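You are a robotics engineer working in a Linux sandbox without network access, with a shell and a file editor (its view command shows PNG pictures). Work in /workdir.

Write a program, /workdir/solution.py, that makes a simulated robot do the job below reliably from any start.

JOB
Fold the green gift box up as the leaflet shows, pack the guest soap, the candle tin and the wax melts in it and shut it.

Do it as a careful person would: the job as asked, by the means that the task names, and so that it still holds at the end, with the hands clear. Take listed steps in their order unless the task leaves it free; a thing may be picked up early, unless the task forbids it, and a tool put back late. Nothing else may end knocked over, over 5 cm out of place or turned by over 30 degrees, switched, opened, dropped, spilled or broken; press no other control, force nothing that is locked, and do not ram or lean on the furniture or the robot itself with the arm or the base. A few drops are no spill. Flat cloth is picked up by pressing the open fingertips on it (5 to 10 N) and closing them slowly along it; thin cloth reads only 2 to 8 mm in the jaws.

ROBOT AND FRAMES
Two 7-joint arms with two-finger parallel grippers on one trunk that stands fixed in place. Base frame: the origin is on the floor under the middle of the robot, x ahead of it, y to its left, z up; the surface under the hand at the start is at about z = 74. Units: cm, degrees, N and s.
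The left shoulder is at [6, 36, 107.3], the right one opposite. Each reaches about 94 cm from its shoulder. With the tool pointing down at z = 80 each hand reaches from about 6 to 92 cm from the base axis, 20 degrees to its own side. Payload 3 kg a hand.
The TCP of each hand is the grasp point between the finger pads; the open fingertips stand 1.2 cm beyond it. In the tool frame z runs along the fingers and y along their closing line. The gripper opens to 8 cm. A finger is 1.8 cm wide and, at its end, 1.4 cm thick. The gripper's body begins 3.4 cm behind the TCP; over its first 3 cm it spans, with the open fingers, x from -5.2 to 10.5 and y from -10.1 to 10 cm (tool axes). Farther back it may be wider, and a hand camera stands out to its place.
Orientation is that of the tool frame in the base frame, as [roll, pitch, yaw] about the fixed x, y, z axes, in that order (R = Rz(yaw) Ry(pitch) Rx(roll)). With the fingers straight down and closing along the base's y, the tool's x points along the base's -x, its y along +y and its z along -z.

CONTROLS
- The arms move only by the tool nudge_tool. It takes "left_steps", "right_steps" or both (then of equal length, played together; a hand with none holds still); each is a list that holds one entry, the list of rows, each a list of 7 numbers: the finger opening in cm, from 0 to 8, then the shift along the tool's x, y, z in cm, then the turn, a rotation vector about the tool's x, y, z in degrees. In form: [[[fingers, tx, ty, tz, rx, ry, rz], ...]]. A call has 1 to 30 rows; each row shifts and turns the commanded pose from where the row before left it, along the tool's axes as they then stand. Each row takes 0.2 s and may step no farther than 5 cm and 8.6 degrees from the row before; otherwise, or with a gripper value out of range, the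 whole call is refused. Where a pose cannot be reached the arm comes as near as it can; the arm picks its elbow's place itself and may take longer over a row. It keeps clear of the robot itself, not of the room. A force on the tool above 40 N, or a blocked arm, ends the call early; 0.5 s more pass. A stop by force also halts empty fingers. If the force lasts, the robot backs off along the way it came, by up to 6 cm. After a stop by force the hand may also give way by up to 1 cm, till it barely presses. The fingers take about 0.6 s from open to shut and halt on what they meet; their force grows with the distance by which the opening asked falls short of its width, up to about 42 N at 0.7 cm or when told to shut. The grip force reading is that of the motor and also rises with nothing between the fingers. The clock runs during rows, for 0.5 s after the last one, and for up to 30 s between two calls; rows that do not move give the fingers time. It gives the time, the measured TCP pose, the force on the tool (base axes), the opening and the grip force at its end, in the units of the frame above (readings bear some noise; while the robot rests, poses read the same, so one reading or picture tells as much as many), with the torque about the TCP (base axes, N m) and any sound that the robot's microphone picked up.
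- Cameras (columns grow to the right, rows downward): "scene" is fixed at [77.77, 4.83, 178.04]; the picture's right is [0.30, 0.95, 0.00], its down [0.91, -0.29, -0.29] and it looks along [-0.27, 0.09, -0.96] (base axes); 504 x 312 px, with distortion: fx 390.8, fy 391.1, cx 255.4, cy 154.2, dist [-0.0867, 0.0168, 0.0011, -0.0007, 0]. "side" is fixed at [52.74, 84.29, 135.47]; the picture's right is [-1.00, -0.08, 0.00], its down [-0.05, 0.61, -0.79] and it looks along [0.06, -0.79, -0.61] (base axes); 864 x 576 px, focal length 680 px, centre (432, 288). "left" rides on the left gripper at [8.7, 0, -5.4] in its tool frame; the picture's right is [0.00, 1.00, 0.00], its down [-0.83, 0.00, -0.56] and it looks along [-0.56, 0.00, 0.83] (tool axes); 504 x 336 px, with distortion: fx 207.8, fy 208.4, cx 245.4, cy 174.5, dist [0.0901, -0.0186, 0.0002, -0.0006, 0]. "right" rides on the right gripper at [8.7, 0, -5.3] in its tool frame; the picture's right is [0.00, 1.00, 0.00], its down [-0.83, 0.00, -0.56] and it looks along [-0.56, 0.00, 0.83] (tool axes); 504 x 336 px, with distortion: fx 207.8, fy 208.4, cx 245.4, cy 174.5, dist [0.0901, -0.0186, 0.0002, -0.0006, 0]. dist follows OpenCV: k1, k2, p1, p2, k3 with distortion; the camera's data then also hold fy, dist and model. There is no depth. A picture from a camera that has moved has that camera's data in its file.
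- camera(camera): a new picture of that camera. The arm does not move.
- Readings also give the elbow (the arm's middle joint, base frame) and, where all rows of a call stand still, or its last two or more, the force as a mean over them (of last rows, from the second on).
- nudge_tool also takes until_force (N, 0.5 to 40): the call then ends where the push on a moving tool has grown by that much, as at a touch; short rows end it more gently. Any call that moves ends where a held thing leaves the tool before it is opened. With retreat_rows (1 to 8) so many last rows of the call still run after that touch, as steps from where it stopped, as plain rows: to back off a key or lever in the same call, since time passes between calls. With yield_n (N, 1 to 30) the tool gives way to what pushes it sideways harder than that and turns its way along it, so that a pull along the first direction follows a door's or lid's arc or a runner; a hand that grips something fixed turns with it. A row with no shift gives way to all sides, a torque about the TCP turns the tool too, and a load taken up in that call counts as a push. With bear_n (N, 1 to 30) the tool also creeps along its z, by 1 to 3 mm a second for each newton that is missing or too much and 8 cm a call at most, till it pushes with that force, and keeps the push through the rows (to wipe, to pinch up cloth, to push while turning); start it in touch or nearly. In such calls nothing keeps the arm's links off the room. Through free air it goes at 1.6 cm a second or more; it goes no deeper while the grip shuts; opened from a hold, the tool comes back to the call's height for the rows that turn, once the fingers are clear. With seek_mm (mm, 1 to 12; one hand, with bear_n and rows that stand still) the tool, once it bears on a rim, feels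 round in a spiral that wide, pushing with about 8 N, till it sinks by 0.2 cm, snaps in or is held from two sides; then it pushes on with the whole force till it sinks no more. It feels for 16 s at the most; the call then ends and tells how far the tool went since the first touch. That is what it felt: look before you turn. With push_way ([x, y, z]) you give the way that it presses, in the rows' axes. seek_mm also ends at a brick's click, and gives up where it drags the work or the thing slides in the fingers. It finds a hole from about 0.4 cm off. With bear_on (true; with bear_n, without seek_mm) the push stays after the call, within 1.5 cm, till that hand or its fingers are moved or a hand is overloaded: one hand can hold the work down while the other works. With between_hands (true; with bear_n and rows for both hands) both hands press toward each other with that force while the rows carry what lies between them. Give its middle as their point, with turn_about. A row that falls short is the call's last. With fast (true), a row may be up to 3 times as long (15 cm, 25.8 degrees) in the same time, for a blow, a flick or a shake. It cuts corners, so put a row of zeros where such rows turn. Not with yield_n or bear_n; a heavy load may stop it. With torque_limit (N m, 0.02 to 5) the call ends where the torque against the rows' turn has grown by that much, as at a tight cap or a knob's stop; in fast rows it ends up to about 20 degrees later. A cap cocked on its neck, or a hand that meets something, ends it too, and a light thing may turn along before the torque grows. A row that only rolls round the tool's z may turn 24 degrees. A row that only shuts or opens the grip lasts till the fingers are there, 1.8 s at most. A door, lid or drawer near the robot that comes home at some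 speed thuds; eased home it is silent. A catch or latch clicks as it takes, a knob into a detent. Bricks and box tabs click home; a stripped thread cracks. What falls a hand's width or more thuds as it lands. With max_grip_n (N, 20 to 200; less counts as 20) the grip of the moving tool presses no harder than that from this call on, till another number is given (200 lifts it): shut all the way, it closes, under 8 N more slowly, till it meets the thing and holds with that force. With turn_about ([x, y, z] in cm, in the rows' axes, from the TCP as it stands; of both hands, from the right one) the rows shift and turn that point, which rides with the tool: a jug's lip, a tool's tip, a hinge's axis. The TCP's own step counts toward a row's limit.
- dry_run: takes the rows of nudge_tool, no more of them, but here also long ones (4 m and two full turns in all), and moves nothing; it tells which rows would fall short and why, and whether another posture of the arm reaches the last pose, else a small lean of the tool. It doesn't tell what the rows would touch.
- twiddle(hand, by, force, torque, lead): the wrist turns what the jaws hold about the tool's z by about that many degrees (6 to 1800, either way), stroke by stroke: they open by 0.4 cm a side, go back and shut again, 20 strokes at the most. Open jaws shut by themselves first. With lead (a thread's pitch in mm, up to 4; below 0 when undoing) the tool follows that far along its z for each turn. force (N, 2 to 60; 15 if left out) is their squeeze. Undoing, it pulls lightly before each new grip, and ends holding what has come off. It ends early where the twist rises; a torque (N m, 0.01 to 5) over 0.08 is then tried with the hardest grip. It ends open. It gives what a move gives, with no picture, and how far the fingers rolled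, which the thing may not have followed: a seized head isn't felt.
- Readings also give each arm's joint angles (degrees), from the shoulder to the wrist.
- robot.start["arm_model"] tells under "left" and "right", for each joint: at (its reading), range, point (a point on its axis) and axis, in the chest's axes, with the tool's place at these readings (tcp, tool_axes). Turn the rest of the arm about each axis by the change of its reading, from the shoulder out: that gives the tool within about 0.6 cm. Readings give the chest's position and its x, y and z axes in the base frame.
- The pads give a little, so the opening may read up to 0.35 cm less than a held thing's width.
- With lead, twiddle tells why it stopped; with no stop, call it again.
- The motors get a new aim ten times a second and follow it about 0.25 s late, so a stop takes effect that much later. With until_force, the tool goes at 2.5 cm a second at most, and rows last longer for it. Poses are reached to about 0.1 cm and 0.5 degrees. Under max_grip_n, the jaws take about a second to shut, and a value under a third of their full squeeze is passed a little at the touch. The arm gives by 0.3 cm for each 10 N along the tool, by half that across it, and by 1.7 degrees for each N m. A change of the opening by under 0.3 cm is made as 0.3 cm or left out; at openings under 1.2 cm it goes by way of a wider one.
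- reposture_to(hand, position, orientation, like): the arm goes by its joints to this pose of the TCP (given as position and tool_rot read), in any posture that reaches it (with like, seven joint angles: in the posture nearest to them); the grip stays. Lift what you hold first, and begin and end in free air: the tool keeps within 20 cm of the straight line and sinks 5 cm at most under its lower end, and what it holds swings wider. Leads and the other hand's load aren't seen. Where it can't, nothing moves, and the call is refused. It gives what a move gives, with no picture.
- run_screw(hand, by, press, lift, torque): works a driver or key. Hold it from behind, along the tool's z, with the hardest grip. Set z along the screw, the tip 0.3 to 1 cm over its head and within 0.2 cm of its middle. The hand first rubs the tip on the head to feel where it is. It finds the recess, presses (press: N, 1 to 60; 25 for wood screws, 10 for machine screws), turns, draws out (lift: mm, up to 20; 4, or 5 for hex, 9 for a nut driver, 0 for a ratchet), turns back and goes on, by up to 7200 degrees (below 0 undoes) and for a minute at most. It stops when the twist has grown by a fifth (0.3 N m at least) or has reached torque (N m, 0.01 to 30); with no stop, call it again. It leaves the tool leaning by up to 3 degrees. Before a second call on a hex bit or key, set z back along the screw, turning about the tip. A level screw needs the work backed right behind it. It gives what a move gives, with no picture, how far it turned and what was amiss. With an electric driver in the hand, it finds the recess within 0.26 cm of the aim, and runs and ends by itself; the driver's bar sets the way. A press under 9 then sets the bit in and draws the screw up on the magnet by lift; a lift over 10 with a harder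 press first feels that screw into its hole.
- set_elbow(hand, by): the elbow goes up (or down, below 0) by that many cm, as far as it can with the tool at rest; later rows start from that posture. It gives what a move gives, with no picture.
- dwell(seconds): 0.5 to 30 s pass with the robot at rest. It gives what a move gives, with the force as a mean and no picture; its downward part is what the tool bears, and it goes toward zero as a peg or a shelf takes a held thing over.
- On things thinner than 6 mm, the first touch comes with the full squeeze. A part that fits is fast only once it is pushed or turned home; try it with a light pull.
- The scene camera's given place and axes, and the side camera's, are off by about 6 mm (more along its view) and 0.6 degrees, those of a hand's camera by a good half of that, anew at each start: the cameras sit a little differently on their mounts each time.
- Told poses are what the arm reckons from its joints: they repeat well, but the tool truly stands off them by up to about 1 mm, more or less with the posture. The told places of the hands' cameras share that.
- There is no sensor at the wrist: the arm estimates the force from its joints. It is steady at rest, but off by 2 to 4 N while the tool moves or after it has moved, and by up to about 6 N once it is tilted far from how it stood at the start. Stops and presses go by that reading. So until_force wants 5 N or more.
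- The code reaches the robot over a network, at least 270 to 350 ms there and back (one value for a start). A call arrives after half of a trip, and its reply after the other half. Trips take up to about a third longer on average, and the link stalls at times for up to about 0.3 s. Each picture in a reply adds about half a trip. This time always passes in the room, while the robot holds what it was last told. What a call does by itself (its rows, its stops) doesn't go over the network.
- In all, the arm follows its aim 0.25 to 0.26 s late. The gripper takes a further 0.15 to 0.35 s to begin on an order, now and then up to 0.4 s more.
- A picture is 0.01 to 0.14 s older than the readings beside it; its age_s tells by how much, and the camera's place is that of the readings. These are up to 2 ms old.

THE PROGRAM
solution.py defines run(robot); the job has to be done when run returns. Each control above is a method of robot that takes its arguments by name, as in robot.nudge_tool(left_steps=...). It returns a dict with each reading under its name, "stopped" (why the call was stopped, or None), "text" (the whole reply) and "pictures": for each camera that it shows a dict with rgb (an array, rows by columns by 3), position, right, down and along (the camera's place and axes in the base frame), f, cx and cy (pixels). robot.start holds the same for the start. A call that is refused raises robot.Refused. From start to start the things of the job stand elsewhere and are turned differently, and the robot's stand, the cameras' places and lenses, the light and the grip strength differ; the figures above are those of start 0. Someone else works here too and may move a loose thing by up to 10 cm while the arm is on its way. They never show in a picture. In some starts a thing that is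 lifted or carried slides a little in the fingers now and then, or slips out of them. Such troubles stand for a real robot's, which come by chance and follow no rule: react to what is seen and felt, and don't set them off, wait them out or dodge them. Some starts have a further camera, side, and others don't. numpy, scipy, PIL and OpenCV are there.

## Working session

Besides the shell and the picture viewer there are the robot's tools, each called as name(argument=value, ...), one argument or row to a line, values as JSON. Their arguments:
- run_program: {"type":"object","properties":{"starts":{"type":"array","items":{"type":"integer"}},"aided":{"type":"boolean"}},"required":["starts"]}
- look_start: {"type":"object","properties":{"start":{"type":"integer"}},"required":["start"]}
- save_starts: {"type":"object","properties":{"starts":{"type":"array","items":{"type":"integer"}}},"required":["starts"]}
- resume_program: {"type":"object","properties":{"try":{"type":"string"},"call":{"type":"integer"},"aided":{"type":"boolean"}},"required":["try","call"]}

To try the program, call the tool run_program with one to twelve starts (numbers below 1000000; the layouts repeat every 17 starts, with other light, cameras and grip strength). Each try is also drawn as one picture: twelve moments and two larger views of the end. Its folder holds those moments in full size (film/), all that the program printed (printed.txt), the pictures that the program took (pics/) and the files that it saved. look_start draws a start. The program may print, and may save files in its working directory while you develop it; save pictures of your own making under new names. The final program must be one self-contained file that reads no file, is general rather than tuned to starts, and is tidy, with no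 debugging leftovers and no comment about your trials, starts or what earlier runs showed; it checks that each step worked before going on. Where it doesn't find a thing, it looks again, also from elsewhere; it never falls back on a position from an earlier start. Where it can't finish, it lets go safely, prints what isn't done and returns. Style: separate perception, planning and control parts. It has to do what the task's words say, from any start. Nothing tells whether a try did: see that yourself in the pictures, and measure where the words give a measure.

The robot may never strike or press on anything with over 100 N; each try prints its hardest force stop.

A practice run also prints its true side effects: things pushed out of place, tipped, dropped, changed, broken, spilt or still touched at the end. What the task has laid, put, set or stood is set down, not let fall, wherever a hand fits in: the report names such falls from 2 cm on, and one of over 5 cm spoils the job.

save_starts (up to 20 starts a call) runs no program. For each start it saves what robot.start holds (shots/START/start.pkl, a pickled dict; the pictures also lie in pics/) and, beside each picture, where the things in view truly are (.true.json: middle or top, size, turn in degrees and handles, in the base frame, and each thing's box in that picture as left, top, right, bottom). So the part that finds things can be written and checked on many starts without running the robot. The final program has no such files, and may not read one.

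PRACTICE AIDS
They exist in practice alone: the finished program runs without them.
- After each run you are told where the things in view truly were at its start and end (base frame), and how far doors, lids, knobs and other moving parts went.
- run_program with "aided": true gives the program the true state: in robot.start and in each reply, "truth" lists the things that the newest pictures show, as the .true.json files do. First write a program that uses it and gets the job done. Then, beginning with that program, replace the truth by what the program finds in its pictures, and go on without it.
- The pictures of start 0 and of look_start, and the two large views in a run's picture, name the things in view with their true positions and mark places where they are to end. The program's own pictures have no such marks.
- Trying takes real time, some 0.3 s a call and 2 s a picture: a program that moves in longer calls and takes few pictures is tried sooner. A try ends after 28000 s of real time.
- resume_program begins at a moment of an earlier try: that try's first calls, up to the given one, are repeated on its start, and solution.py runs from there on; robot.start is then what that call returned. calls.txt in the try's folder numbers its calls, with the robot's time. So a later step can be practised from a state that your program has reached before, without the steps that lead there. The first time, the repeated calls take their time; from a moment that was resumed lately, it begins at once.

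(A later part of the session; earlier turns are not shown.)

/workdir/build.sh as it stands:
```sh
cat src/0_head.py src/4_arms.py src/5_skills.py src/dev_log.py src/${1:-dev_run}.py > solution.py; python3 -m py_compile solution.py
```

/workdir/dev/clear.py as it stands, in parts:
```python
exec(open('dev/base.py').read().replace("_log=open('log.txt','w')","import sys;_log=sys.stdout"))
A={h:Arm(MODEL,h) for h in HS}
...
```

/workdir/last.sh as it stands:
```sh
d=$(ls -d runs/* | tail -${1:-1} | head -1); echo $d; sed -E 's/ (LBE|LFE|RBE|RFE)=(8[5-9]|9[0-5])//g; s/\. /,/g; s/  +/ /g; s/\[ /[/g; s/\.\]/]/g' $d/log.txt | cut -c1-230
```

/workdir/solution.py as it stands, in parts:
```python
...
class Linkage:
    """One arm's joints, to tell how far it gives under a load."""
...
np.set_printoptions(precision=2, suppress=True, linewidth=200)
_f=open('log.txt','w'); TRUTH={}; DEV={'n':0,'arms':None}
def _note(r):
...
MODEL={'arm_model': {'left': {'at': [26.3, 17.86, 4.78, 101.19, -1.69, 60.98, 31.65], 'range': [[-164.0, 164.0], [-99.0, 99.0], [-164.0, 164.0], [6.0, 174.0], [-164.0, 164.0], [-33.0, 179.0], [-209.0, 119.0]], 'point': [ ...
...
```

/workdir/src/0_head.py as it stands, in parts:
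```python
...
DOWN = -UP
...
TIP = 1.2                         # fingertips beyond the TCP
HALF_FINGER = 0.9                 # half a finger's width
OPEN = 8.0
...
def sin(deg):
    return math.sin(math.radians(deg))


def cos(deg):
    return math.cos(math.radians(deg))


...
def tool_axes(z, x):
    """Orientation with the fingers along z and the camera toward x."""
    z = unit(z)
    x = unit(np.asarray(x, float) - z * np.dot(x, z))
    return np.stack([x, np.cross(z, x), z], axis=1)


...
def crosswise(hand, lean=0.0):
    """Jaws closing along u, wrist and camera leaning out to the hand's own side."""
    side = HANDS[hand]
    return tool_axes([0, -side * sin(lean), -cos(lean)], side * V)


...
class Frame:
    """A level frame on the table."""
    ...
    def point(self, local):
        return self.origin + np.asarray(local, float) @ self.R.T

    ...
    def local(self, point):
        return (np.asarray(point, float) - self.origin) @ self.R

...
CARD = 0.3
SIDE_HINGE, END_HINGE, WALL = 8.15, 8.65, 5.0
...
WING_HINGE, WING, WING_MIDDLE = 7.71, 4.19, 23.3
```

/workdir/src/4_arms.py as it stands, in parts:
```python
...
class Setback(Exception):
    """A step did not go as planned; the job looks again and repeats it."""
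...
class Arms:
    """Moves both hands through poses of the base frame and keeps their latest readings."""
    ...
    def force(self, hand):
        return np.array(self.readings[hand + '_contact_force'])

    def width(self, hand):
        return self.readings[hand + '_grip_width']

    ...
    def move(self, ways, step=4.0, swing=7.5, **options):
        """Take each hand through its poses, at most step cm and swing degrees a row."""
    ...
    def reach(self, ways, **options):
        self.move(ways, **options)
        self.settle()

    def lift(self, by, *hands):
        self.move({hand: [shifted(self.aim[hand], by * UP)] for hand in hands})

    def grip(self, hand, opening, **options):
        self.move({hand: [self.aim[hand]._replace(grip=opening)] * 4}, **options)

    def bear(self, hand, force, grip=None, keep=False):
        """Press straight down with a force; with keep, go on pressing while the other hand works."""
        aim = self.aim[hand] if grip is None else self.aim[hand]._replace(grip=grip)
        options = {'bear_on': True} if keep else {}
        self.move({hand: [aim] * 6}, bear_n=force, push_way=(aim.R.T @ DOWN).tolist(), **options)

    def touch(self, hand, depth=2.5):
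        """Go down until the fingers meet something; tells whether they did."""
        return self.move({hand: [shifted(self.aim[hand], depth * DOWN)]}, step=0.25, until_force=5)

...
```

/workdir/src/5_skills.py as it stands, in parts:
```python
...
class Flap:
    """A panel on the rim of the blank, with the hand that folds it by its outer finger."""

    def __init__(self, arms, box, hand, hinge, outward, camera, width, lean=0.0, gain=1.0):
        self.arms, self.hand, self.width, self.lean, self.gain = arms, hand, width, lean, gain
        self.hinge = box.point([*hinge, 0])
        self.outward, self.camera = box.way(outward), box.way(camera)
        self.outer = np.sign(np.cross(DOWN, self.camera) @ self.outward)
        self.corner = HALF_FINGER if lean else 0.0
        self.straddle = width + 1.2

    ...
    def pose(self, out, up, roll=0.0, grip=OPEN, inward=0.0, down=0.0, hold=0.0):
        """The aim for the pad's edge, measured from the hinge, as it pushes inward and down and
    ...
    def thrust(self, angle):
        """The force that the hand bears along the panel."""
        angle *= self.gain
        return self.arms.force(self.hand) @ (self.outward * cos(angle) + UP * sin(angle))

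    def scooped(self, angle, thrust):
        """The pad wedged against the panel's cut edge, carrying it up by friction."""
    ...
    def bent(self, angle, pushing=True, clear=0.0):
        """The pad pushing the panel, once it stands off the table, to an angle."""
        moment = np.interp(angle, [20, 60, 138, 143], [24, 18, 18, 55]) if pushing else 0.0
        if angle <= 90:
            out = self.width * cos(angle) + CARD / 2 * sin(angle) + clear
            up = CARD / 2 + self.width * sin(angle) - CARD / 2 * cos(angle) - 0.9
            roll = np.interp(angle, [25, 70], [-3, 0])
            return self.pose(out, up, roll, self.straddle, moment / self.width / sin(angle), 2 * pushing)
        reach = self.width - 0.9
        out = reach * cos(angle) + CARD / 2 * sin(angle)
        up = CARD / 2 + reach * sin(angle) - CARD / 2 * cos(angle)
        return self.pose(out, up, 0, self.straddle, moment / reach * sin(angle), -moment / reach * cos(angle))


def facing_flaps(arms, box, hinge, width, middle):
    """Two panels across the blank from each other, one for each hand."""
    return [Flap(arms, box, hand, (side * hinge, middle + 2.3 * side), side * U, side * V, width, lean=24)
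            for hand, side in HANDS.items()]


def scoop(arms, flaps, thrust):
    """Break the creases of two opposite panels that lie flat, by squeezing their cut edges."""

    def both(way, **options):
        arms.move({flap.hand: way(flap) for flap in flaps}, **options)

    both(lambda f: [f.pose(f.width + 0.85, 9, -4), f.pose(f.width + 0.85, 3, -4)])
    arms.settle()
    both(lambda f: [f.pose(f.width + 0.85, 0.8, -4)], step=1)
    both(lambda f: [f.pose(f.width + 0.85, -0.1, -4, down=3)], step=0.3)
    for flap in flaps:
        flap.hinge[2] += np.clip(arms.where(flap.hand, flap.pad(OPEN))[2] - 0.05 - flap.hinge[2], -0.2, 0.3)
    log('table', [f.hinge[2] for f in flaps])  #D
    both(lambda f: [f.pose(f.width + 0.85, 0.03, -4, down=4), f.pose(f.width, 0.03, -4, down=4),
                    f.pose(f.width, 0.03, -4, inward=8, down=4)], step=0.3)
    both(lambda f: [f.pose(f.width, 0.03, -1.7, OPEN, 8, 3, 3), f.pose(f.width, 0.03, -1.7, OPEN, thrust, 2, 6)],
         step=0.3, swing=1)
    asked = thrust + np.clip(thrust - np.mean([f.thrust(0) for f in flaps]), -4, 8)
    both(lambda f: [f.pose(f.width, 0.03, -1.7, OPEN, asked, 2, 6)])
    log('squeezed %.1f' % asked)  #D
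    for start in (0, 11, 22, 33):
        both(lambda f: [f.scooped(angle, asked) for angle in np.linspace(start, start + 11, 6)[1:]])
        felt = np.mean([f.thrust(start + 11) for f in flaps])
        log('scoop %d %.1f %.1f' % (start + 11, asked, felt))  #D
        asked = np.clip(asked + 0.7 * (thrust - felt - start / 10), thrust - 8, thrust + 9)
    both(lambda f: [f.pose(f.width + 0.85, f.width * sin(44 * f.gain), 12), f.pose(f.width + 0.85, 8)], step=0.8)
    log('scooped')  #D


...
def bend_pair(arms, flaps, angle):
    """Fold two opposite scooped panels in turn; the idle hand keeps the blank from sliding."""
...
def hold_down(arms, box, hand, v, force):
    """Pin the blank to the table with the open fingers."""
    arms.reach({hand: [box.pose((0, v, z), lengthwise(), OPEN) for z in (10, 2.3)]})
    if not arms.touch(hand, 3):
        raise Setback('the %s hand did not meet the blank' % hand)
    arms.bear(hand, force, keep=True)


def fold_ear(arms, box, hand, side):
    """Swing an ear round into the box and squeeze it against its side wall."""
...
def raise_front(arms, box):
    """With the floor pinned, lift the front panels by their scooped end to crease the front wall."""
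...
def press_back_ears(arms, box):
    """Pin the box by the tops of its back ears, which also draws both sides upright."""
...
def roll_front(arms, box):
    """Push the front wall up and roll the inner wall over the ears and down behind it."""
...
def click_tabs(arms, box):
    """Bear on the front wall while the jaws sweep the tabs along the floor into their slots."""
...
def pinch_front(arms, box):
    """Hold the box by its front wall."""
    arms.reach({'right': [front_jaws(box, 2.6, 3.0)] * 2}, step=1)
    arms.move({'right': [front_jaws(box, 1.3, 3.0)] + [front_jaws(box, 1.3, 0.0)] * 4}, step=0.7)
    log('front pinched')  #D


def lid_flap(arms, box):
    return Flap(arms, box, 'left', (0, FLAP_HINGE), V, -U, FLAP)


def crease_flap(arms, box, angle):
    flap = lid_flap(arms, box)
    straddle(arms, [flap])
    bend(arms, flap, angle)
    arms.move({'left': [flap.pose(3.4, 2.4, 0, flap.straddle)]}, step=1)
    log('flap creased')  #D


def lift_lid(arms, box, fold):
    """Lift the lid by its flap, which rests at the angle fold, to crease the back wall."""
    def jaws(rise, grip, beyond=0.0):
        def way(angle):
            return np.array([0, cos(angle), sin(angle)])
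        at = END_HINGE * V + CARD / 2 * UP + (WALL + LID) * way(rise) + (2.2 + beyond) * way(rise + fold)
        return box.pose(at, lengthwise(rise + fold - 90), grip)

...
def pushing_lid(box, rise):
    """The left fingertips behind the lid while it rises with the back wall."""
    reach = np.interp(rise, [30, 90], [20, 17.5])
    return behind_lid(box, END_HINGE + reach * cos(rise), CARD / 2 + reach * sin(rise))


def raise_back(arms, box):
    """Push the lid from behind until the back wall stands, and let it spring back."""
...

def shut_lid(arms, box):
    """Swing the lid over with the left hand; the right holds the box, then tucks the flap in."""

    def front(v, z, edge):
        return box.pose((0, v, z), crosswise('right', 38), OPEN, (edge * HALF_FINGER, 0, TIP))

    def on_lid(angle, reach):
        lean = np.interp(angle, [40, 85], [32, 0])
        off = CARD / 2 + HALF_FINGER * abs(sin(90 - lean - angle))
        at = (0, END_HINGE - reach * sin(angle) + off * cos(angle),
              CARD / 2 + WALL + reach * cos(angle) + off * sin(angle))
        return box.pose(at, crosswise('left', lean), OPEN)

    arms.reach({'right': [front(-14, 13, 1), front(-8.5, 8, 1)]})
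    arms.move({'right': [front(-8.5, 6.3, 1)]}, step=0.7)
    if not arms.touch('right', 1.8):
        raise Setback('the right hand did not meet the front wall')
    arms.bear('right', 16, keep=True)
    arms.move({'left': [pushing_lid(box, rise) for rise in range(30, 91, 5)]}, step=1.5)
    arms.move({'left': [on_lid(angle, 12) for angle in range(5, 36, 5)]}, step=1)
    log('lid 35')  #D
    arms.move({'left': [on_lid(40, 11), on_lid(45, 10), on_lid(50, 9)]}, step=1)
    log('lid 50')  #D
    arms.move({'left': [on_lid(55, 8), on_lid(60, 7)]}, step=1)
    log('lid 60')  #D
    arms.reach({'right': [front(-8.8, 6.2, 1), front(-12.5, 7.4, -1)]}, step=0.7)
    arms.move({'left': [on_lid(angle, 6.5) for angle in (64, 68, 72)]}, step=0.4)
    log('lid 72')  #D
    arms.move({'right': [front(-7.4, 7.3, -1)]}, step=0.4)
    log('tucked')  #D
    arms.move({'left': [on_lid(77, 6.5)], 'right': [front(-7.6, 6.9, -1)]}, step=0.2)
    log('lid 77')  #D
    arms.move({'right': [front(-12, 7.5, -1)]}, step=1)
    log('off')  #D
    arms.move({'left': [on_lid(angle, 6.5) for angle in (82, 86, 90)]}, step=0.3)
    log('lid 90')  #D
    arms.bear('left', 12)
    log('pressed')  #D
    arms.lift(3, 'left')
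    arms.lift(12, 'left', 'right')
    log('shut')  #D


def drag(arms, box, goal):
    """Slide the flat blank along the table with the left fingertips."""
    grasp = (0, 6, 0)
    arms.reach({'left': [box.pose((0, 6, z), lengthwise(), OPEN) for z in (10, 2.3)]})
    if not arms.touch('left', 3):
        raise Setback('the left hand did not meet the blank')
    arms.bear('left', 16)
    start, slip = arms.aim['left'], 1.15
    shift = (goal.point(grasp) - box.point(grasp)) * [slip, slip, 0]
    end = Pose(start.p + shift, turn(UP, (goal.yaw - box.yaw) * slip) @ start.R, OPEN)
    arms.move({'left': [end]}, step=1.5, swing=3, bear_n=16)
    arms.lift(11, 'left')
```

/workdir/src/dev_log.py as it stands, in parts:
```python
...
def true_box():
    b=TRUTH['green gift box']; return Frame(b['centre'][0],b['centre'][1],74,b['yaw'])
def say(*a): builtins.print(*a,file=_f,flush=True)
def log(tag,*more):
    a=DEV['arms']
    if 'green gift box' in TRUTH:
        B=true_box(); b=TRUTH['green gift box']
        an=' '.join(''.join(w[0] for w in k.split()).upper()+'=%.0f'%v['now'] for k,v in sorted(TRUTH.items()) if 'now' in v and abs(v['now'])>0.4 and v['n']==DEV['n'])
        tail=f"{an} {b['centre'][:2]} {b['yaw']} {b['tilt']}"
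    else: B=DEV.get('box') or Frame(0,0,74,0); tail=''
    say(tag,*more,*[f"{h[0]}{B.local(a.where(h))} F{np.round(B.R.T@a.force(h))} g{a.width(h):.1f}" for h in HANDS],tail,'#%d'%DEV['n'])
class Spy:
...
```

```bash
cd /workdir && python3 - <<'EOF'
p='src/5_skills.py'; s=open(p).read()
s=s.replace("""width, lean=0.0, gain=1.0):
        self.arms, self.hand, self.width, self.lean, self.gain = arms, hand, width, lean, gain
""","""width, lean=0.0, gain=1.0, binding=20):
        self.arms, self.hand, self.width, self.lean, self.gain = arms, hand, width, lean, gain
        self.binding = binding  # N cm that the crease resists with when it is folded right over
""")
s=s.replace("[24, 18, 18, 55])","[24, 18, 18, self.binding])")
s=s.replace("""def facing_flaps(arms, box, hinge, width, middle):""","""def facing_flaps(arms, box, hinge, width, middle, binding=20):""")
s=s.replace("side * V, width, lean=24)\n","side * V, width, 24, 1, binding)\n")
a=s.index("def shut_lid"); b=s.index("def drag")
s=s[:a]+'''def shut_lid(arms, box):
    """Swing the lid over with the left hand; the right holds the box, then tucks the flap in."""

    def front(v, z, edge):
        return box.pose((0, v, z), crosswise('right', 38), OPEN, (edge * HALF_FINGER, 0, TIP))

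    def on_lid(angle, reach):
        lean = np.interp(angle, [40, 85], [32, 0])
        off = CARD / 2 + HALF_FINGER * abs(sin(90 - lean - angle))
        at = (0, END_HINGE - reach * sin(angle) + off * cos(angle),
              CARD / 2 + WALL + reach * cos(angle) + off * sin(angle))
        return box.pose(at, crosswise('left', lean), OPEN)

    arms.reach({'right': [front(-14, 13, 1), front(-8.5, 8, 1)]})
    arms.move({'right': [front(-8.5, 6.3, 1)]}, step=0.7)
    if not arms.touch('right', 1.8):
        raise Setback('the right hand did not meet the front wall')
    arms.bear('right', 16, keep=True)
    arms.move({'left': [pushing_lid(box, rise) for rise in range(30, 91, 5)]}, step=1.5)
    arms.move({'left': [on_lid(angle, np.interp(angle, [20, 42], [12, 9])) for angle in range(6, 43, 4)]}, step=1)
    log('lid 42')  #D
    arms.reach({'right': [front(-8.8, 6.2, 1), front(-14.5, 8.2, -1)]}, step=0.7)
    log('hold off')  #D
    arms.move({'left': [on_lid(angle, np.interp(angle, [42, 58], [9, 6.5])) for angle in range(45, 61, 3)]}, step=0.7)
    log('lid 60')  #D
    arms.move({'left': [on_lid(angle, 6.5) for angle in (64, 68, 72)]}, step=0.4)
    log('lid 72')  #D
    for v, z in ((-10.5, 8.2), (-9.3, 8.0), (-8.2, 7.7), (-7.4, 7.3)):
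        arms.move({'right': [front(v, z, -1)]}, step=0.4)
        log('tuck')  #D
    arms.move({'left': [on_lid(77, 6.5)], 'right': [front(-7.6, 6.9, -1)]}, step=0.2)
    log('lid 77')  #D
    arms.move({'right': [front(-12, 7.5, -1)]}, step=1)
    log('off')  #D
    arms.move({'left': [on_lid(angle, 6.5) for angle in (82, 86, 90)]}, step=0.3)
    log('lid 90')  #D
    arms.bear('left', 12)
    log('pressed')  #D
    arms.lift(3, 'left')
    log('up')  #D
    arms.lift(12, 'left', 'right')
    log('shut')  #D


# ---------------------------------------------------------------------------------------------
# Control: carrying
# ---------------------------------------------------------------------------------------------

GRASP_HEIGHT = 0.9
CARRY_HEIGHT = 11.0


def over(spot, z, grip):
    """Fingertips at a height over a spot, the jaws closing across the spot's u."""
    return spot.pose((0, 0, z), tool_axes(DOWN, U), grip)


def pick(arms, hand, spot, width):
    """Take up a thing by its width; tells whether it is in the jaws."""
    wide = min(OPEN, width + 3)
    arms.reach({hand: [over(spot, CARRY_HEIGHT, wide), over(spot, 4, wide)]})
    if arms.move({hand: [over(spot, GRASP_HEIGHT, wide)]}, step=0.5, until_force=8):
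        arms.move({hand: [over(spot, CARRY_HEIGHT, wide)]}, step=2)
        return False
    arms.move({hand: [over(spot, GRASP_HEIGHT, 0)] * 7}, max_grip_n=20)
    arms.move({hand: [over(spot, 2, 0), over(spot, CARRY_HEIGHT, 0)]}, step=1.5)
    log('picked')  #D
    return abs(arms.width(hand) - width) < 0.6


def put(arms, hand, spot, width):
    """Set the held thing down on a spot."""
    arms.reach({hand: [over(spot, CARRY_HEIGHT, 0)]}, step=3)
    arms.move({hand: [over(spot, GRASP_HEIGHT + 3, 0)]}, step=1.5)
    arms.move({hand: [over(spot, GRASP_HEIGHT - 0.3, 0)]}, step=0.3, until_force=5)
    log('down')  #D
    arms.grip(hand, width + 0.9)
    arms.move({hand: [over(spot, 3.5, width + 0.9), over(spot, CARRY_HEIGHT, width + 0.9)]}, step=1.5, max_grip_n=200)
    log('put')  #D


'''+s[b:]
open(p,'w').write(s)
EOF
cat > src/dev_run.py <<'EOF'
def park(arms,box,left=(0,24,16),right=(0,-22,16)):
    arms.move({h:[box.pose(at,box.R.T@arms.aim[h].R,OPEN)] for h,at in (('left',left),('right',right)) if at})
def pack(arms):
    for name,w,(u,v,a) in (('guest soap',4.6,(2.1,3,-90)),('candle tin',5.2,(0,-3.8,-90)),('wax melts',3.8,(-3.7,2.3,-180))):
        t=TRUTH[name]; yaw=(t['yaw']+225)%180-225 if w!=5.2 else -90
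        assert pick(arms,'right',Frame(*t['centre'][:2],74,yaw),w)
        b=true_box(); put(arms,'right',Frame(*b.point((u,v,CARD)),b.yaw+a),w); t=TRUTH[name]; say(b.local(t['centre']),t['yaw']-b.yaw,t['n'])
def run(robot):
    robot=Spy(robot); arms=Arms(robot); B=true_box
    wings=lambda:facing_flaps(arms,B(),WING_HINGE,WING,WING_MIDDLE)
    sides=lambda:facing_flaps(arms,B(),SIDE_HINGE,WALL,-2,55)
    def s0():
        goal=Frame(49,6,74,3)
        for _ in range(3):
            if np.linalg.norm(B().origin-goal.origin)<1.5 and abs(B().yaw-goal.yaw)<3: break
            drag(arms,B(),goal); log('dragged')
        b=B(); arms.move({'left':[b.pose((8,30,14),crosswise('left',24),8)],'right':[b.pose((-8,-5,20),crosswise('right',24),8),b.pose((-8,17,14),crosswise('right',24),8)]})
        scoop(arms,wings(),24)
    def s1(): bend_pair(arms,wings(),164)
    def s2(): scoop(arms,sides(),22); bend_pair(arms,sides(),148)
    def s3():
        park(arms,B(),(0,22,14),(0,-14,14))
        hold_down(arms,B(),'right',-11,15)
        for s in (-1,1): fold_ear(arms,B(),'left',s); log('ear')
        arms.lift(10,'right'); park(arms,B(),None,(0,-22,14)); hold_down(arms,B(),'left',12.5,15)
        for s in (-1,1): fold_ear(arms,B(),'right',s); log('ear')
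        park(arms,B(),None,(0,-25,14)); arms.lift(10,'left')
    def s4():
        b=B(); scoop(arms,[lid_flap(arms,b),Flap(arms,b,'right',(0,-14.1),-V,-U,5.0,gain=1.2)],24)
        raise_front(arms,B()); log('front')
    def s5():
        press_back_ears(arms,B()); roll_front(arms,B()); arms.lift(8,'left')
        if not click_tabs(arms,B()): raise Setback('tabs')
    def s6():
        pinch_front(arms,B()); crease_flap(arms,B(),120)
        lift_lid(arms,B(),62); raise_back(arms,B())
        arms.grip('right',4); arms.lift(9,'right'); park(arms,B(),None,(0,-20,16)); log('ready')
    def s7(): pack(arms)
    def s8(): shut_lid(arms,B()); robot.dwell(seconds=10); log('wait')
    try:
        for i,s in enumerate((s0,s1,s2,s3,s4,s5,s6,s7,s8)):
            if i>=FIRST: say('== stage',i,'#%d'%DEV['n']); s()
    except Setback as e: say('SETBACK',e); log('at')
FIRST=1
EOF
sh build.sh
```

```text
(no output)
```

resume_program(
  try="064_start6",
  call=24,
  aided=true,
)

```text
start 6: the program ran to its end; ended at 99 s after 22 calls; force stops 0; side effects: gift set is still touched; picture: runs/070_start6/film.png
truly, at the start (base frame, cm): green gift box middle [58.0, -5.0, 74.1], turned -2.0 degrees; guest soap middle [44.0, -22.3, 75.1], turned -26.0 degrees; green gift box inside top [58.0, -4.8, 74.3], turned -2.0 degrees; candle tin middle [64.4, -35.8, 75.1], turned -15.0 degrees; wax melts middle [46.7, -32.6, 75.0], turned 111.0 degrees; green gift box back wall middle [58.5, 6.2, 74.1], turned to -0.0 degrees (shut 90.0, open 0.0); green gift box right back ear middle [69.1, 5.7, 74.1], turned to 0.0 degrees (shut 90.0, open 0.0); green gift box right side middle [68.7, -5.4, 74.1], turned to -0.0 degrees (shut 90.0, open 0.0); green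 gift box lid middle [58.9, 16.8, 74.1], turned to 0.0 degrees (shut 90.0, open 0.0); green gift box left back ear middle [47.8, 6.6, 74.1], turned to 0.0 degrees (shut 90.0, open 0.0); green gift box right lid wing middle [68.6, 16.7, 74.1], turned to 0.0 degrees (shut 90.0, open 0.0); green gift box left side middle [47.4, -4.5, 74.1], turned to -0.0 degrees (shut 90.0, open 0.0); green gift box left lid wing middle [49.3, 17.6, 74.1], turned to 0.0 degrees (shut 90.0, open 0.0); green gift box front wall middle [57.5, -16.2, 74.1], turned to -0.0 degrees (shut 90.0, open 0.0); gift box leaflet middle [89.5, 11.9, 87.3], turned -103.0 degrees; green gift box right front ear middle [68.2, -16.7, 74.1], turned to -0.0 degrees (shut 90.0, open 0.0)
truly, at the end (base frame, cm): green gift box middle [50.6, 5.2, 74.1], turned 7.0 degrees; guest soap middle [44.0, -22.3, 75.1], turned -25.0 degrees; green gift box inside top [50.6, 5.4, 74.3], turned 7.0 degrees; candle tin middle [64.4, -35.8, 75.1], turned -15.0 degrees; wax melts middle [46.7, -32.6, 75.0], turned 111.0 degrees; green gift box right side middle [61.1, 6.6, 74.4], turned to 5.9 degrees (shut 90.0, open 0.0); green gift box left side middle [40.0, 3.8, 74.6], turned to 9.3 degrees (shut 90.0, open 0.0); green gift box left front ear middle [41.5, -7.3, 74.6], turned to 0.0 degrees (shut 90.0, open 0.0); green gift box front wall middle [52.0, -5.9, 74.2], turned to 0.0 degrees (shut 90.0, open 0.0); green gift box right back ear middle [59.7, 17.6, 74.4], turned to 0.0 degrees (shut 90.0, open 0.0); green gift box right front ear middle [62.6, -4.6, 74.4], turned to 0.1 degrees (shut 90.0, open 0.0); green gift box wall top middle [52.4, -8.7, 74.2], turned to 0.0 degrees (shut 90.0, open 0.0); green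 gift box back wall middle [49.1, 16.3, 74.1], turned to -0.0 degrees (shut 90.0, open 0.0); green gift box inner wall middle [52.7, -11.5, 74.2], turned to 0.0 degrees (shut 90.0, open 0.0); green gift box left back ear middle [38.6, 14.9, 74.6], turned to 0.0 degrees (shut 90.0, open 0.0); green gift box right lid wing middle [55.4, 28.2, 76.1], turned to 90.4 degrees (shut 90.0, open 0.0)
truly, parts that move: green gift box back wall turns from 90 (shut) to 0 (open) degrees: -0 at the start, -0 to -0 on the way, -0 at the end; green gift box right back ear turns from 90 (shut) to 0 (open) degrees: 0 at the start, 0 to 0 on the way, 0 at the end; green gift box right side turns from 90 (shut) to 0 (open) degrees: -0 at the start, -0 to 18.1 on the way, 5.9 at the end; green gift box lid turns from 90 (shut) to 0 (open) degrees: 0 at the start, 0 to 0 on the way, 0 at the end; green gift box left back ear turns from 90 (shut) to 0 (open) degrees: 0 at the start, 0 to 0.1 on the way, 0 at the end; green gift box right lid wing turns from 90 (shut) to 0 (open) degrees: 0 at the start, 0 to 163.9 on the way, 90.4 at the end; green gift box left side turns from 90 (shut) to 0 (open) degrees: -0 at the start, -0 to 24.1 on the way, 9.3 at the end; green gift box left lid wing turns from 90 (shut) to 0 (open) degrees: 0 at the start, 0 to 164.3 on the way, 90 at the end
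```

```bash
cd /workdir && sh last.sh | grep -v -E "^(scoop [123]|table|ear sq|squeezed|ears pr|\()" | sed -E 's/ (FW=(89|90)|LS=89|RS=89|WT=(79|80|81)|IW=(99|100))//g'
```

```text
runs/070_start6
== stage 1 #0
bent l[1.99 24.72 1.6 ] F[2,-1, 5] g5.4 r[-9.01 21.83 0.96] F[-2, 0, 1] g5.4 LLW=20 LS=1 RLW=162 [49.5, 5.3] 4.0 0 #4
short 0.03 l[1.89 24.75 1.54] F[1,2,5] g5.4 r[-9.1 21.83 0.96] F[-2, 0, 1] g5.4 LLW=20 LS=1 RLW=164 [49.6, 5.3] 4.0 0 #5
stop l[5.02 24.66 0.99] F[-1,-1, 2] g5.4 r[-9.13 21.72 0.94] F[1, 1,-0] g5.4 LLW=19 LS=1 RLW=90 [49.8, 5.4] 4.0 0 #7
bent l[4.97 24.68 1.01] F[2,-1, 2] g5.4 r[-2.11 21.78 1.62] F[-0, 0, 4] g5.4 LLW=162 LS=1 RLW=98 [50.8, 5.3] 6.0 0 #9
short 0.06 l[5.05 24.66 0.99] F[1,-1, 2] g5.4 r[-1.99 21.76 1.52] F[-0, 0, 3] g5.4 LLW=164 LS=1 RLW=96 [50.7, 5.3] 6.0 0 #10
released l[7.86 24.59 10.32] F[-1,-1, 1] g5.4 r[-8.17 22.18 10.32] F[0, 0,-2] g5.4 LLW=90 LS=1 RLW=90 [50.7, 5.3] 6.0 0 #12
== stage 2 #12
STOP stopped in row 5 (left hand): the arm was blocked (hand on something outside); the commanded pose is now the measured one #22
SETBACK stopped in row 5 (left hand): the arm was blocked (hand on something outside); the commanded pose is now the measured one
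at l[8.66 -0.44 1.74] F[-1,-1, 2] g8.0 r[-8.38 -3.61 2.05] F[0,1,0] g8.0 LS=9 RLW=90 RS=6 [50.6, 5.2] 7.0 0 #22
```

```bash
cd /workdir && sh last.sh | tail -8; python3 - <<'EOF'
import sys
src=open('/workdir/solution.py').read().replace("open('log.txt','w')","sys.stdout")
exec(src)
L=Linkage(MODEL,'left')
EOF
```

```text
== stage 2 #12
table [np.float64(74.08288016234924), np.float64(74.07376621982384)] l[10.03 -0.41 0.74] F[-2, 1, 9] g8.0 r[-9.93 -3.53 0.75] F[0,2,7] g8.0 LS=1 RLW=90 [50.7, 5.3] 6.0 0 #16
squeezed 24.0 l[9.11 -0.45 0.57] F[23, 1,13] g8.0 r[-9.03 -3.59 0.64] F[-21, 0, -1] g8.0 LS=1 RLW=90 [50.7, 5.2] 7.0 0 #19
scoop 11 24.0 22.4 l[9.06 -0.43 0.93] F[21, 4, 8] g8.0 r[-8.86 -3.63 1.25] F[-23, -2, -1] g8.0 LS=13 RLW=90 RS=8 [50.6, 5.2] 7.0 0 #20
scoop 22 23.7 22.4 l[8.85 -0.37 1.39] F[23, 2, 9] g8.0 r[-8.64 -3.59 1.76] F[-21, -2, 3] g8.0 LS=24 RLW=90 RS=18 [50.6, 5.2] 7.0 0 #21
STOP stopped in row 5 (left hand): the arm was blocked (hand on something outside); the commanded pose is now the measured one #22
SETBACK stopped in row 5 (left hand): the arm was blocked (hand on something outside); the commanded pose is now the measured one
at l[8.66 -0.44 1.74] F[-1,-1, 2] g8.0 r[-8.38 -3.61 2.05] F[0,1,0] g8.0 LS=9 RLW=90 RS=6 [50.6, 5.2] 7.0 0 #22
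```

```bash
cd /workdir && python3 - <<'EOF'
p='src/5_skills.py'; s=open(p).read()
a=s.index("    for start in (0, 11, 22, 33):"); b=s.index("    both(lambda f: [f.pose(f.width + 0.85, f.width * sin(44")
s=s[:a]+'''    for angle in range(6, 43, 6):
        both(lambda f: [f.scooped(angle - 3, asked), f.scooped(angle, asked)])
        felt = np.mean([f.thrust(angle) for f in flaps])
        log('scoop %d %.1f %.1f' % (angle, asked, felt))  #D
        asked = np.clip(asked + 0.5 * (thrust - felt - angle / 14), thrust - 8, thrust + 9)
'''+s[b:]
s=s.replace("sin(44 * f.gain)","sin(42 * f.gain)")
open(p,'w').write(s)
EOF
sed -i 's/^FIRST=.*/FIRST=2/; s/scoop(arms,sides(),22)/scoop(arms,sides(),25)/' src/dev_run.py; sh build.sh
cat > brief.sh <<'EOF'
sh last.sh $1 | grep -v -E "^(${2:-table|ear sq|squeezed|ears pr|\(})" | sed -E 's/ (FW=(89|90)|LS=89|RS=89|WT=(79|80|81)|IW=(99|100))//g'
EOF
```

```text
(no output)
```

resume_program(
  try="070_start6",
  call=36,
  aided=true,
)

```text
start 6: the program ran to its end; ended at 321 s after 105 calls; force stops 0; side effects: gift set inner is still touched; picture: runs/071_start6/film.png
truly, at the start (base frame, cm): green gift box middle [58.0, -5.0, 74.1], turned -2.0 degrees; guest soap middle [44.0, -22.3, 75.1], turned -26.0 degrees; green gift box inside top [58.0, -4.8, 74.3], turned -2.0 degrees; candle tin middle [64.4, -35.8, 75.1], turned -15.0 degrees; wax melts middle [46.7, -32.6, 75.0], turned 111.0 degrees; green gift box back wall middle [58.5, 6.2, 74.1], turned to -0.0 degrees (shut 90.0, open 0.0); green gift box right back ear middle [69.1, 5.7, 74.1], turned to 0.0 degrees (shut 90.0, open 0.0); green gift box right side middle [68.7, -5.4, 74.1], turned to -0.0 degrees (shut 90.0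, open 0.0); green gift box lid middle [58.9, 16.8, 74.1], turned to 0.0 degrees (shut 90.0, open 0.0); green gift box left back ear middle [47.8, 6.6, 74.1], turned to 0.0 degrees (shut 90.0, open 0.0); green gift box right lid wing middle [68.6, 16.7, 74.1], turned to 0.0 degrees (shut 90.0, open 0.0); green gift box left side middle [47.4, -4.5, 74.1], turned to -0.0 degrees (shut 90.0, open 0.0); green gift box left lid wing middle [49.3, 17.6, 74.1], turned to 0.0 degrees (shut 90.0, open 0.0); green gift box front wall middle [57.5, -16.2, 74.1], turned to -0.0 degrees (shut 90.0, open 0.0); gift box leaflet middle [89.5, 11.9, 87.3], turned -103.0 degrees; green gift box right front ear middle [68.2, -16.7, 74.1], turned to -0.0 degrees (shut 90.0, open 0.0)
truly, at the end (base frame, cm): green gift box middle [50.9, 5.0, 74.2], turned 9.0 degrees; guest soap middle [44.0, -22.3, 75.1], turned -25.0 degrees; green gift box inside top [50.8, 5.1, 74.4], turned 9.0 degrees; candle tin middle [64.4, -35.8, 75.1], turned -15.0 degrees; wax melts middle [46.7, -32.6, 75.0], turned 111.0 degrees; green gift box front wall middle [52.6, -6.1, 74.1], turned to 0.4 degrees (shut 90.0, open 0.0); green gift box inner wall middle [52.7, -6.7, 74.4], turned to 154.2 degrees (shut 90.0, open 0.0); green gift box left front ear middle [46.4, -4.3, 77.2], turned to 87.9 degrees (shut 90.0, open 0.0); green gift box right front ear middle [57.8, -2.5, 77.1], turned to 88.0 degrees (shut 90.0, open 0.0); green gift box wall top middle [53.0, -8.8, 74.3], turned to 25.8 degrees (shut 90.0, open 0.0); green gift box left side middle [42.3, 3.6, 76.7], turned to 77.1 degrees (shut 90.0, open 0.0); green gift box right back ear middle [55.3, 14.2, 77.2], turned to 87.2 degrees (shut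 90.0, open 0.0); green gift box right side middle [59.4, 6.3, 76.7], turned to 79.3 degrees (shut 90.0, open 0.0); green gift box back wall middle [49.1, 16.0, 74.3], turned to -0.7 degrees (shut 90.0, open 0.0); green gift box lid middle [47.4, 26.5, 74.2], turned to -0.0 degrees (shut 90.0, open 0.0); green gift box left lid wing middle [39.8, 25.7, 76.1], turned to 89.9 degrees (shut 90.0, open 0.0)
truly, parts that move: green gift box back wall turns from 90 (shut) to 0 (open) degrees: -0 at the start, -0.7 to 0.1 on the way, -0.7 at the end; green gift box right back ear turns from 90 (shut) to 0 (open) degrees: 0 at the start, -16.2 to 166.9 on the way, 87.2 at the end; green gift box right side turns from 90 (shut) to 0 (open) degrees: -0 at the start, -0 to 144.5 on the way, 79.3 at the end; green gift box lid turns from 90 (shut) to 0 (open) degrees: 0 at the start, 0 to 0 on the way, -0 at the end; green gift box left back ear turns from 90 (shut) to 0 (open) degrees: 0 at the start, -9.6 to 168.1 on the way, 88.5 at the end; green gift box right lid wing turns from 90 (shut) to 0 (open) degrees: 0 at the start, 0 to 163.9 on the way, 90.4 at the end; green gift box left side turns from 90 (shut) to 0 (open) degrees: -0 at the start, -0 to 141.6 on the way, 77.1 at the end; green gift box left lid wing turns from 90 (shut) to 0 (open) degrees: 0 at the start, 0 to 164.3 on the way, 89.9 at the end
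```

```bash
cd /workdir && sh brief.sh
```

```text
runs/071_start6
== stage 2 #0
scoop 6 26.6 25.3 l[9.02 -0.54 0.7 ] F[25, 3, 7] g8.0 r[-9.02 -3.53 0.97] F[-25, -3, 1] g8.0 LS=8 RLW=90 RS=3 [50.6, 5.2] 7.0 0 #7
scoop 12 26.3 25.2 l[9.06 -0.55 1.01] F[25, 3, 7] g8.0 r[-8.85 -3.51 1.24] F[-25, -3, 0] g8.0 LS=14 RLW=90 RS=10 [50.5, 5.2] 7.0 0 #8
scoop 18 25.8 24.6 l[8.93 -0.54 1.22] F[25, 5, 8] g8.0 r[-8.74 -3.57 1.57] F[-24, -2, 2] g8.0 LS=20 RLW=90 RS=14 [50.5, 5.2] 7.0 0 #9
scoop 24 25.3 24.1 l[8.8 -0.58 1.53] F[25, 2, 9] g8.0 r[-8.57 -3.59 1.86] F[-22, -2, 4] g8.0 LS=26 RLW=90 RS=21 [50.5, 5.2] 7.0 0 #10
scoop 30 24.9 22.6 l[8.58 -0.55 1.78] F[24, 2,10] g8.0 r[-8.31 -3.58 2.14] F[-20, -4, 6] g8.0 LS=33 RLW=90 RS=27 [50.5, 5.2] 7.0 0 #11
scoop 36 25.1 22.5 l[8.3 -0.54 2.05] F[22, 0,12] g8.0 r[-8.08 -3.6 2.44] F[-19, -2, 8] g8.0 LS=40 RLW=90 RS=33 [50.5, 5.2] 7.0 0 #12
scoop 42 25.1 22.3 l[8.13 -0.44 2.26] F[23, 2,15] g8.0 r[-7.65 -3.51 2.64] F[-16, -1, 9] g8.0 LS=46 RLW=90 RS=38 [50.4, 5.1] 7.0 0 #13
scooped l[10.44 -0.39 8.53] F[1,-1,-0] g8.0 r[-9.65 -3.08 8.42] F[0, 1,-1] g8.0 LS=20 RLW=90 RS=15 [50.3, 5.0] 7.0 0 #14
bent l[2.02 -0.68 3.1 ] F[8,-0,15] g6.3 r[-9.64 -3.54 1.17] F[-5, 0, 1] g6.3 LS=21 RBE=-6 RFE=-6 RS=140 [49.8, 5.1] 7.0 0 #17
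short 0.29 l[1.88 -0.69 2.85] F[3, 1,19] g6.3 r[-9.64 -3.54 1.17] F[-5,-0, 1] g6.3 LS=21 RBE=-16 RFE=-16 RS=144 [49.8, 5.1] 7.0 0 #18
stop l[5.35 -0.79 1.8 ] F[1,0,1] g6.2 r[-9.75 -3.36 1.17] F[-2, 1, 0] g6.2 LS=20 RBE=-5 RFE=-5 RLW=90 RS=87 [50.1, 5.1] 8.0 0 #20
bent l[4.69 -0.83 1.86] F[3,0,2] g6.2 r[-2.16 -3.64 3.16] F[-5, 1, 8] g6.3 LBE=-3 LFE=-3 LS=138 RBE=-5 RFE=-5 RLW=90 RS=109 [50.9, 5.2] 9.0 0 #21
short 0.35 l[4.69 -0.83 1.86] F[3,0,2] g6.2 r[-2.03 -3.64 2.98] F[-2, 2,13] g6.2 LBE=-10 LFE=-10 LS=142 RBE=-5 RFE=-5 RLW=90 RS=109 [50.9, 5.2] 9.0 0 #22
released l[8.15 -0.84 10.4 ] F[-1, 1,-0] g6.2 r[-8.14 -3.15 10.34] F[-1, 2,-1] g6.2 LBE=-1 LFE=-1 LS=77 RBE=-5 RFE=-5 RLW=90 RS=79 [50.2, 5.0] 9.0 0 #24
== stage 3 #24
ear l[-8.78 11.01 9.45] F[0,-0, 0] g6.5 r[-0.04 -10.98 0.34] F[-3,-2,14] g8.0 LFE=-1 LLW=90 LS=75 RFE=-5 RS=79 [50.3, 5.1] 9.0 0 #33
ear l[8.59 11.11 9.45] F[-1, 0, 1] g6.5 r[-0.03 -10.97 0.34] F[-2,-2,15] g8.0 LFE=-1 LS=75 RFE=-5 RLW=90 RS=76 [50.3, 5.1] 9.0 0 #38
ear l[0.04 12.56 0.31] F[-3, 1,14] g8.0 r[-8.71 -11.26 9.5 ] F[-0, 1,-1] g6.5 LLW=90 LS=76 RLW=90 [50.3, 5.1] 9.0 0 #49
ear l[-0.03 12.57 0.32] F[-4, 1,14] g8.0 r[8.5 -11.23 9.45] F[-0, 2,-1] g6.5 LLW=90 RLW=90 RS=78 [50.4, 5.1] 9.0 0 #54
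== stage 4 #56
scoop 6 24.7 22.2 l[0.01 30.07 0.41] F[-0,23, 1] g8.0 r[-0.03 -15.01 0.61] F[0,-21, 1] g8.0 IW=4 LLW=90 LS=76 LF=5 RLW=90 RS=78 WT=3 [50.3, 5.0] 9.0 0 #64
scoop 12 25.4 23.2 l[-0.08 30.06 0.64] F[-2,23, 1] g8.0 r[-0.13 -14.87 1.05] F[-1,-24, 3] g8.0 IW=8 LLW=90 LS=76 LF=10 RLW=90 RS=78 WT=7 [50.4, 5.0] 9.0 0 #65
scoop 18 25.3 23.7 l[-0.08 29.93 0.91] F[0,24, 2] g8.0 r[-0.13 -14.69 1.49] F[-1,-23, 6] g8.0 IW=13 LLW=90 LS=76 LF=17 RLW=90 RS=78 WT=11 [50.4, 5.0] 9.0 0 #66
scoop 24 24.9 22.6 l[-0.09 29.79 1.15] F[1,22, 6] g8.0 r[-0.12 -14.43 1.87] F[1,-21, 10] g8.0 IW=18 LLW=90 LS=76 LF=24 RLW=90 RS=78 WT=14 [50.4, 5.0] 9.0 0 #67
scoop 30 24.7 21.1 l[-0.12 29.61 1.38] F[-3,21, 7] g8.0 r[-0.14 -14.12 2.17] F[1,-17, 11] g8.0 IW=26 LLW=90 LS=76 LF=30 RLW=90 RS=78 WT=14 [50.4, 5.0] 9.0 0 #68
scoop 36 25.1 20.2 l[-0.13 29.37 1.68] F[-1,18, 8] g8.0 r[-0.14 -13.64 2.47] F[1,-15, 14] g8.0 IW=39 LLW=90 LS=76 LF=37 RLW=90 RS=78 WT=10 [50.4, 5.0] 9.0 0 #69
scoop 42 25.7 18.3 l[-0.13 29.13 1.86] F[-3,17,10] g8.0 r[-0.15 -13.18 2.65] F[3,-12, 13] g8.0 IW=50 LLW=90 LS=76 LF=43 RLW=90 RS=78 WT=7 [50.4, 5.0] 9.0 0 #70
scooped l[0.08 31.29 8.08] F[-0,-0, 1] g8.0 r[0, -15.67 8.18] F[0,-0, 2] g8.0 IW=21 LLW=90 LS=76 LF=18 RLW=90 RS=78 [50.4, 4.8] 9.0 0 #71
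front up l[0.04 8.98 0.34] F[-6, 3,20] g8.0 r[-0.14 -8.7 8.01] F[-1,-2, 3] g6.0 FW=52 IW=44 LS=76 RS=78 WT=12 [50.5, 4.8] 9.0 0 #77
front l[0.1 9.02 9.57] F[-0, 1, 0] g8.0 r[-0.07 -17.78 11.77] F[0, 1,-0] g6.0 FW=24 IW=23 LS=76 RS=78 WT=1 [50.4, 4.8] 9.0 0 #79
== stage 5 #79
over l[0.04 8.47 4.57] F[-2, 1,14] g5.3 r[-0.14 -8.79 5.98] F[-0,-0, 4] g5.3 FW=7 LS=91 RS=92 WT=11 [50.5, 4.8] 9.0 0 #87
tabs 24 1.6 l[-0.11 8.62 12.06] F[0,-1, 0] g5.4 r[-0.18 -7.79 0.51] F[-7, 1,23] g1.6 BW=-0 IW=154 LS=77 RS=79 WT=26 [50.5, 4.7] 9.0 0 #97
tabs 24 0.5 l[-0.26 8.24 12.06] F[0,-1, 0] g5.4 r[-0.21 -8.33 0.51] F[-6,-2,24] g0.5 BW=-1 IW=154 LS=77 RS=79 WT=26 [50.6, 5.1] 9.0 0 #98
tabs 24 1.3 l[-0.33 8.44 12.06] F[1,-2, 0] g5.4 r[-0.23 -7.94 0.5 ] F[-6, 1,24] g1.3 BW=-1 IW=154 LS=77 RS=79 WT=26 [50.7, 4.9] 9.0 0 #99
tabs 30 1.6 l[-0.32 8.54 12.06] F[0,-1, 0] g5.4 r[-0.21 -7.71 0.44] F[-5, 1,30] g1.7 BW=-1 IW=154 LS=77 RS=79 WT=26 [50.7, 4.8] 9.0 0 #100
tabs 30 0.5 l[-0.37 8.24 12.06] F[0,-1, 0] g5.4 r[-0.2 -8.29 0.48] F[-5,-2,29] g0.6 BW=-1 IW=154 LS=77 RS=79 WT=26 [50.7, 5.1] 9.0 0 #101
tabs 30 1.3 l[-0.34 8.44 12.06] F[1,-2, 0] g5.4 r[-0.15 -7.91 0.47] F[-5, 1,30] g1.3 BW=-1 IW=154 LS=77 RS=79 WT=26 [50.7, 4.9] 9.0 0 #102
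tabs 30 1.6 l[-0.42 8.56 12.06] F[1,-1, 0] g5.4 r[-0.22 -7.71 0.45] F[-4, 1,30] g1.6 BW=-1 IW=154 LS=77 RS=79 WT=26 [50.8, 4.8] 9.0 0 #103
tabs 30 0.5 l[-0.47 8.16 12.05] F[0,-1, 0] g5.4 r[-0.21 -8.36 0.48] F[-0,-3,29] g0.5 BW=-1 IW=154 LS=77 RS=79 WT=26 [50.8, 5.2] 9.0 0 #104
tabs 30 1.3 l[-0.54 8.37 12.06] F[1,-1, 0] g5.4 r[-0.24 -7.94 0.48] F[-2, 1,30] g1.3 BW=-1 IW=154 LS=77 RS=79 WT=26 [50.9, 5.0] 9.0 0 #105
SETBACK tabs
at l[-0.54 8.37 12.06] F[1,-1, 0] g5.4 r[-0.24 -7.94 0.48] F[-2, 1,30] g1.3 BW=-1 IW=154 LS=77 RS=79 WT=26 [50.9, 5.0] 9.0 0 #105
```

```bash
cd /workdir && python3 - <<'EOF'
p='src/dev_log.py'; s=open(p).read()
s=s.replace("MODEL={","""_nud=Arms._nudge
def _n(s,paths,options):
    st=_nud(s,paths,options)
    for h in paths:
        if np.linalg.norm(s.pose(h).p-s.aim[h].p)>0.8 and np.linalg.norm(s.force(h))<8: say('OFF',h,s.pose(h).p-s.aim[h].p,np.array(s.readings[h+'_joint angles']),s.readings['text'][:s.readings['text'].find('clock')][:400].replace('\\n',' | '),'#%d'%DEV['n'])
    return st
Arms._nudge=_n
MODEL={""",1)
open(p,'w').write(s)
EOF
cat > src/t1.py <<'EOF'
def run(robot):
    robot=Spy(robot); arms=Arms(robot); B=true_box
    old=arms._nudge
    def nn(paths,options):
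        st=old(paths,options); log('n',{h:len(p) for h,p in paths.items()}); 
        if 'right' in paths: say(arms.readings['text'][:330].replace('\n',' | '))
        return st
    arms._nudge=nn
    raise_front(arms,B()); log('front')
EOF
sh build.sh t1
```

```text
(no output)
```

resume_program(
  try="071_start6",
  call=107,
  aided=true,
)

```text
start 6: the program ran to its end; ended at 265 s after 8 calls; force stops 0; side effects: none; picture: runs/072_start6/film.png
truly, at the start (base frame, cm): green gift box middle [58.0, -5.0, 74.1], turned -2.0 degrees; guest soap middle [44.0, -22.3, 75.1], turned -26.0 degrees; green gift box inside top [58.0, -4.8, 74.3], turned -2.0 degrees; candle tin middle [64.4, -35.8, 75.1], turned -15.0 degrees; wax melts middle [46.7, -32.6, 75.0], turned 111.0 degrees; green gift box back wall middle [58.5, 6.2, 74.1], turned to -0.0 degrees (shut 90.0, open 0.0); green gift box right back ear middle [69.1, 5.7, 74.1], turned to 0.0 degrees (shut 90.0, open 0.0); green gift box right side middle [68.7, -5.4, 74.1], turned to -0.0 degrees (shut 90.0, open 0.0); green gift box lid middle [58.9, 16.8, 74.1], turned to 0.0 degrees (shut 90.0, open 0.0); green gift box left back ear middle [47.8, 6.6, 74.1], turned to 0.0 degrees (shut 90.0, open 0.0); green gift box right lid wing middle [68.6, 16.7, 74.1], turned to 0.0 degrees (shut 90.0, open 0.0); green gift box left side middle [47.4, -4.5, 74.1], turned to -0.0 degrees (shut 90.0, open 0.0); green gift box left lid wing middle [49.3, 17.6, 74.1], turned to 0.0 degrees (shut 90.0, open 0.0); green gift box front wall middle [57.5, -16.2, 74.1], turned to -0.0 degrees (shut 90.0, open 0.0); gift box leaflet middle [89.5, 11.9, 87.3], turned -103.0 degrees;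 green gift box right front ear middle [68.2, -16.7, 74.1], turned to -0.0 degrees (shut 90.0, open 0.0)
truly, at the end (base frame, cm): green gift box middle [50.4, 4.8, 74.2], turned 9.0 degrees; guest soap middle [44.0, -22.3, 75.1], turned -25.0 degrees; green gift box inside top [50.4, 4.9, 74.3], turned 9.0 degrees; candle tin middle [64.4, -35.8, 75.1], turned -15.0 degrees; wax melts middle [46.7, -32.6, 75.0], turned 111.0 degrees; green gift box inner wall middle [52.9, -10.5, 78.3], turned to 23.9 degrees (shut 90.0, open 0.0); green gift box right back ear middle [54.9, 14.1, 77.2], turned to 87.4 degrees (shut 90.0, open 0.0); green gift box left back ear middle [43.1, 12.1, 77.3], turned to 88.7 degrees (shut 90.0, open 0.0); green gift box back wall middle [48.6, 15.8, 74.2], turned to -0.0 degrees (shut 90.0, open 0.0); green gift box wall top middle [52.6, -8.6, 76.3], turned to 1.3 degrees (shut 90.0, open 0.0); green gift box front wall middle [52.2, -6.1, 75.2], turned to 23.8 degrees (shut 90.0, open 0.0); green gift box left front ear middle [45.9, -4.5, 77.3], turned to 88.2 degrees (shut 90.0, open 0.0); green gift box right front ear middle [57.5, -2.6, 77.2], turned to 88.3 degrees (shut 90.0, open 0.0); green gift box right side middle [59.0, 6.2, 76.6], turned to 77.6 degrees (shut 90.0, open 0.0); green gift box left side middle [41.8, 3.4, 76.6], turned to 75.5 degrees (shut 90.0, open 0.0); green gift box lid middle [46.9, 26.3, 74.1], turned to 0.0 degrees (shut 90.0, open 0.0)
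truly, parts that move: green gift box back wall turns from 90 (shut) to 0 (open) degrees: -0 at the start, -0 to -0 on the way, -0 at the end; green gift box right back ear turns from 90 (shut) to 0 (open) degrees: 0 at the start, -16.2 to 166.9 on the way, 87.4 at the end; green gift box right side turns from 90 (shut) to 0 (open) degrees: -0 at the start, -0 to 144.5 on the way, 77.6 at the end; green gift box lid turns from 90 (shut) to 0 (open) degrees: 0 at the start, 0 to 0 on the way, 0 at the end; green gift box left back ear turns from 90 (shut) to 0 (open) degrees: 0 at the start, -9.6 to 168.1 on the way, 88.7 at the end; green gift box right lid wing turns from 90 (shut) to 0 (open) degrees: 0 at the start, 0 to 90.5 on the way, 90.4 at the end; green gift box left side turns from 90 (shut) to 0 (open) degrees: -0 at the start, -0 to 141.6 on the way, 75.5 at the end; green gift box left lid wing turns from 90 (shut) to 0 (open) degrees: 0 at the start, 0 to 90 on the way, 89.9 at the end
```

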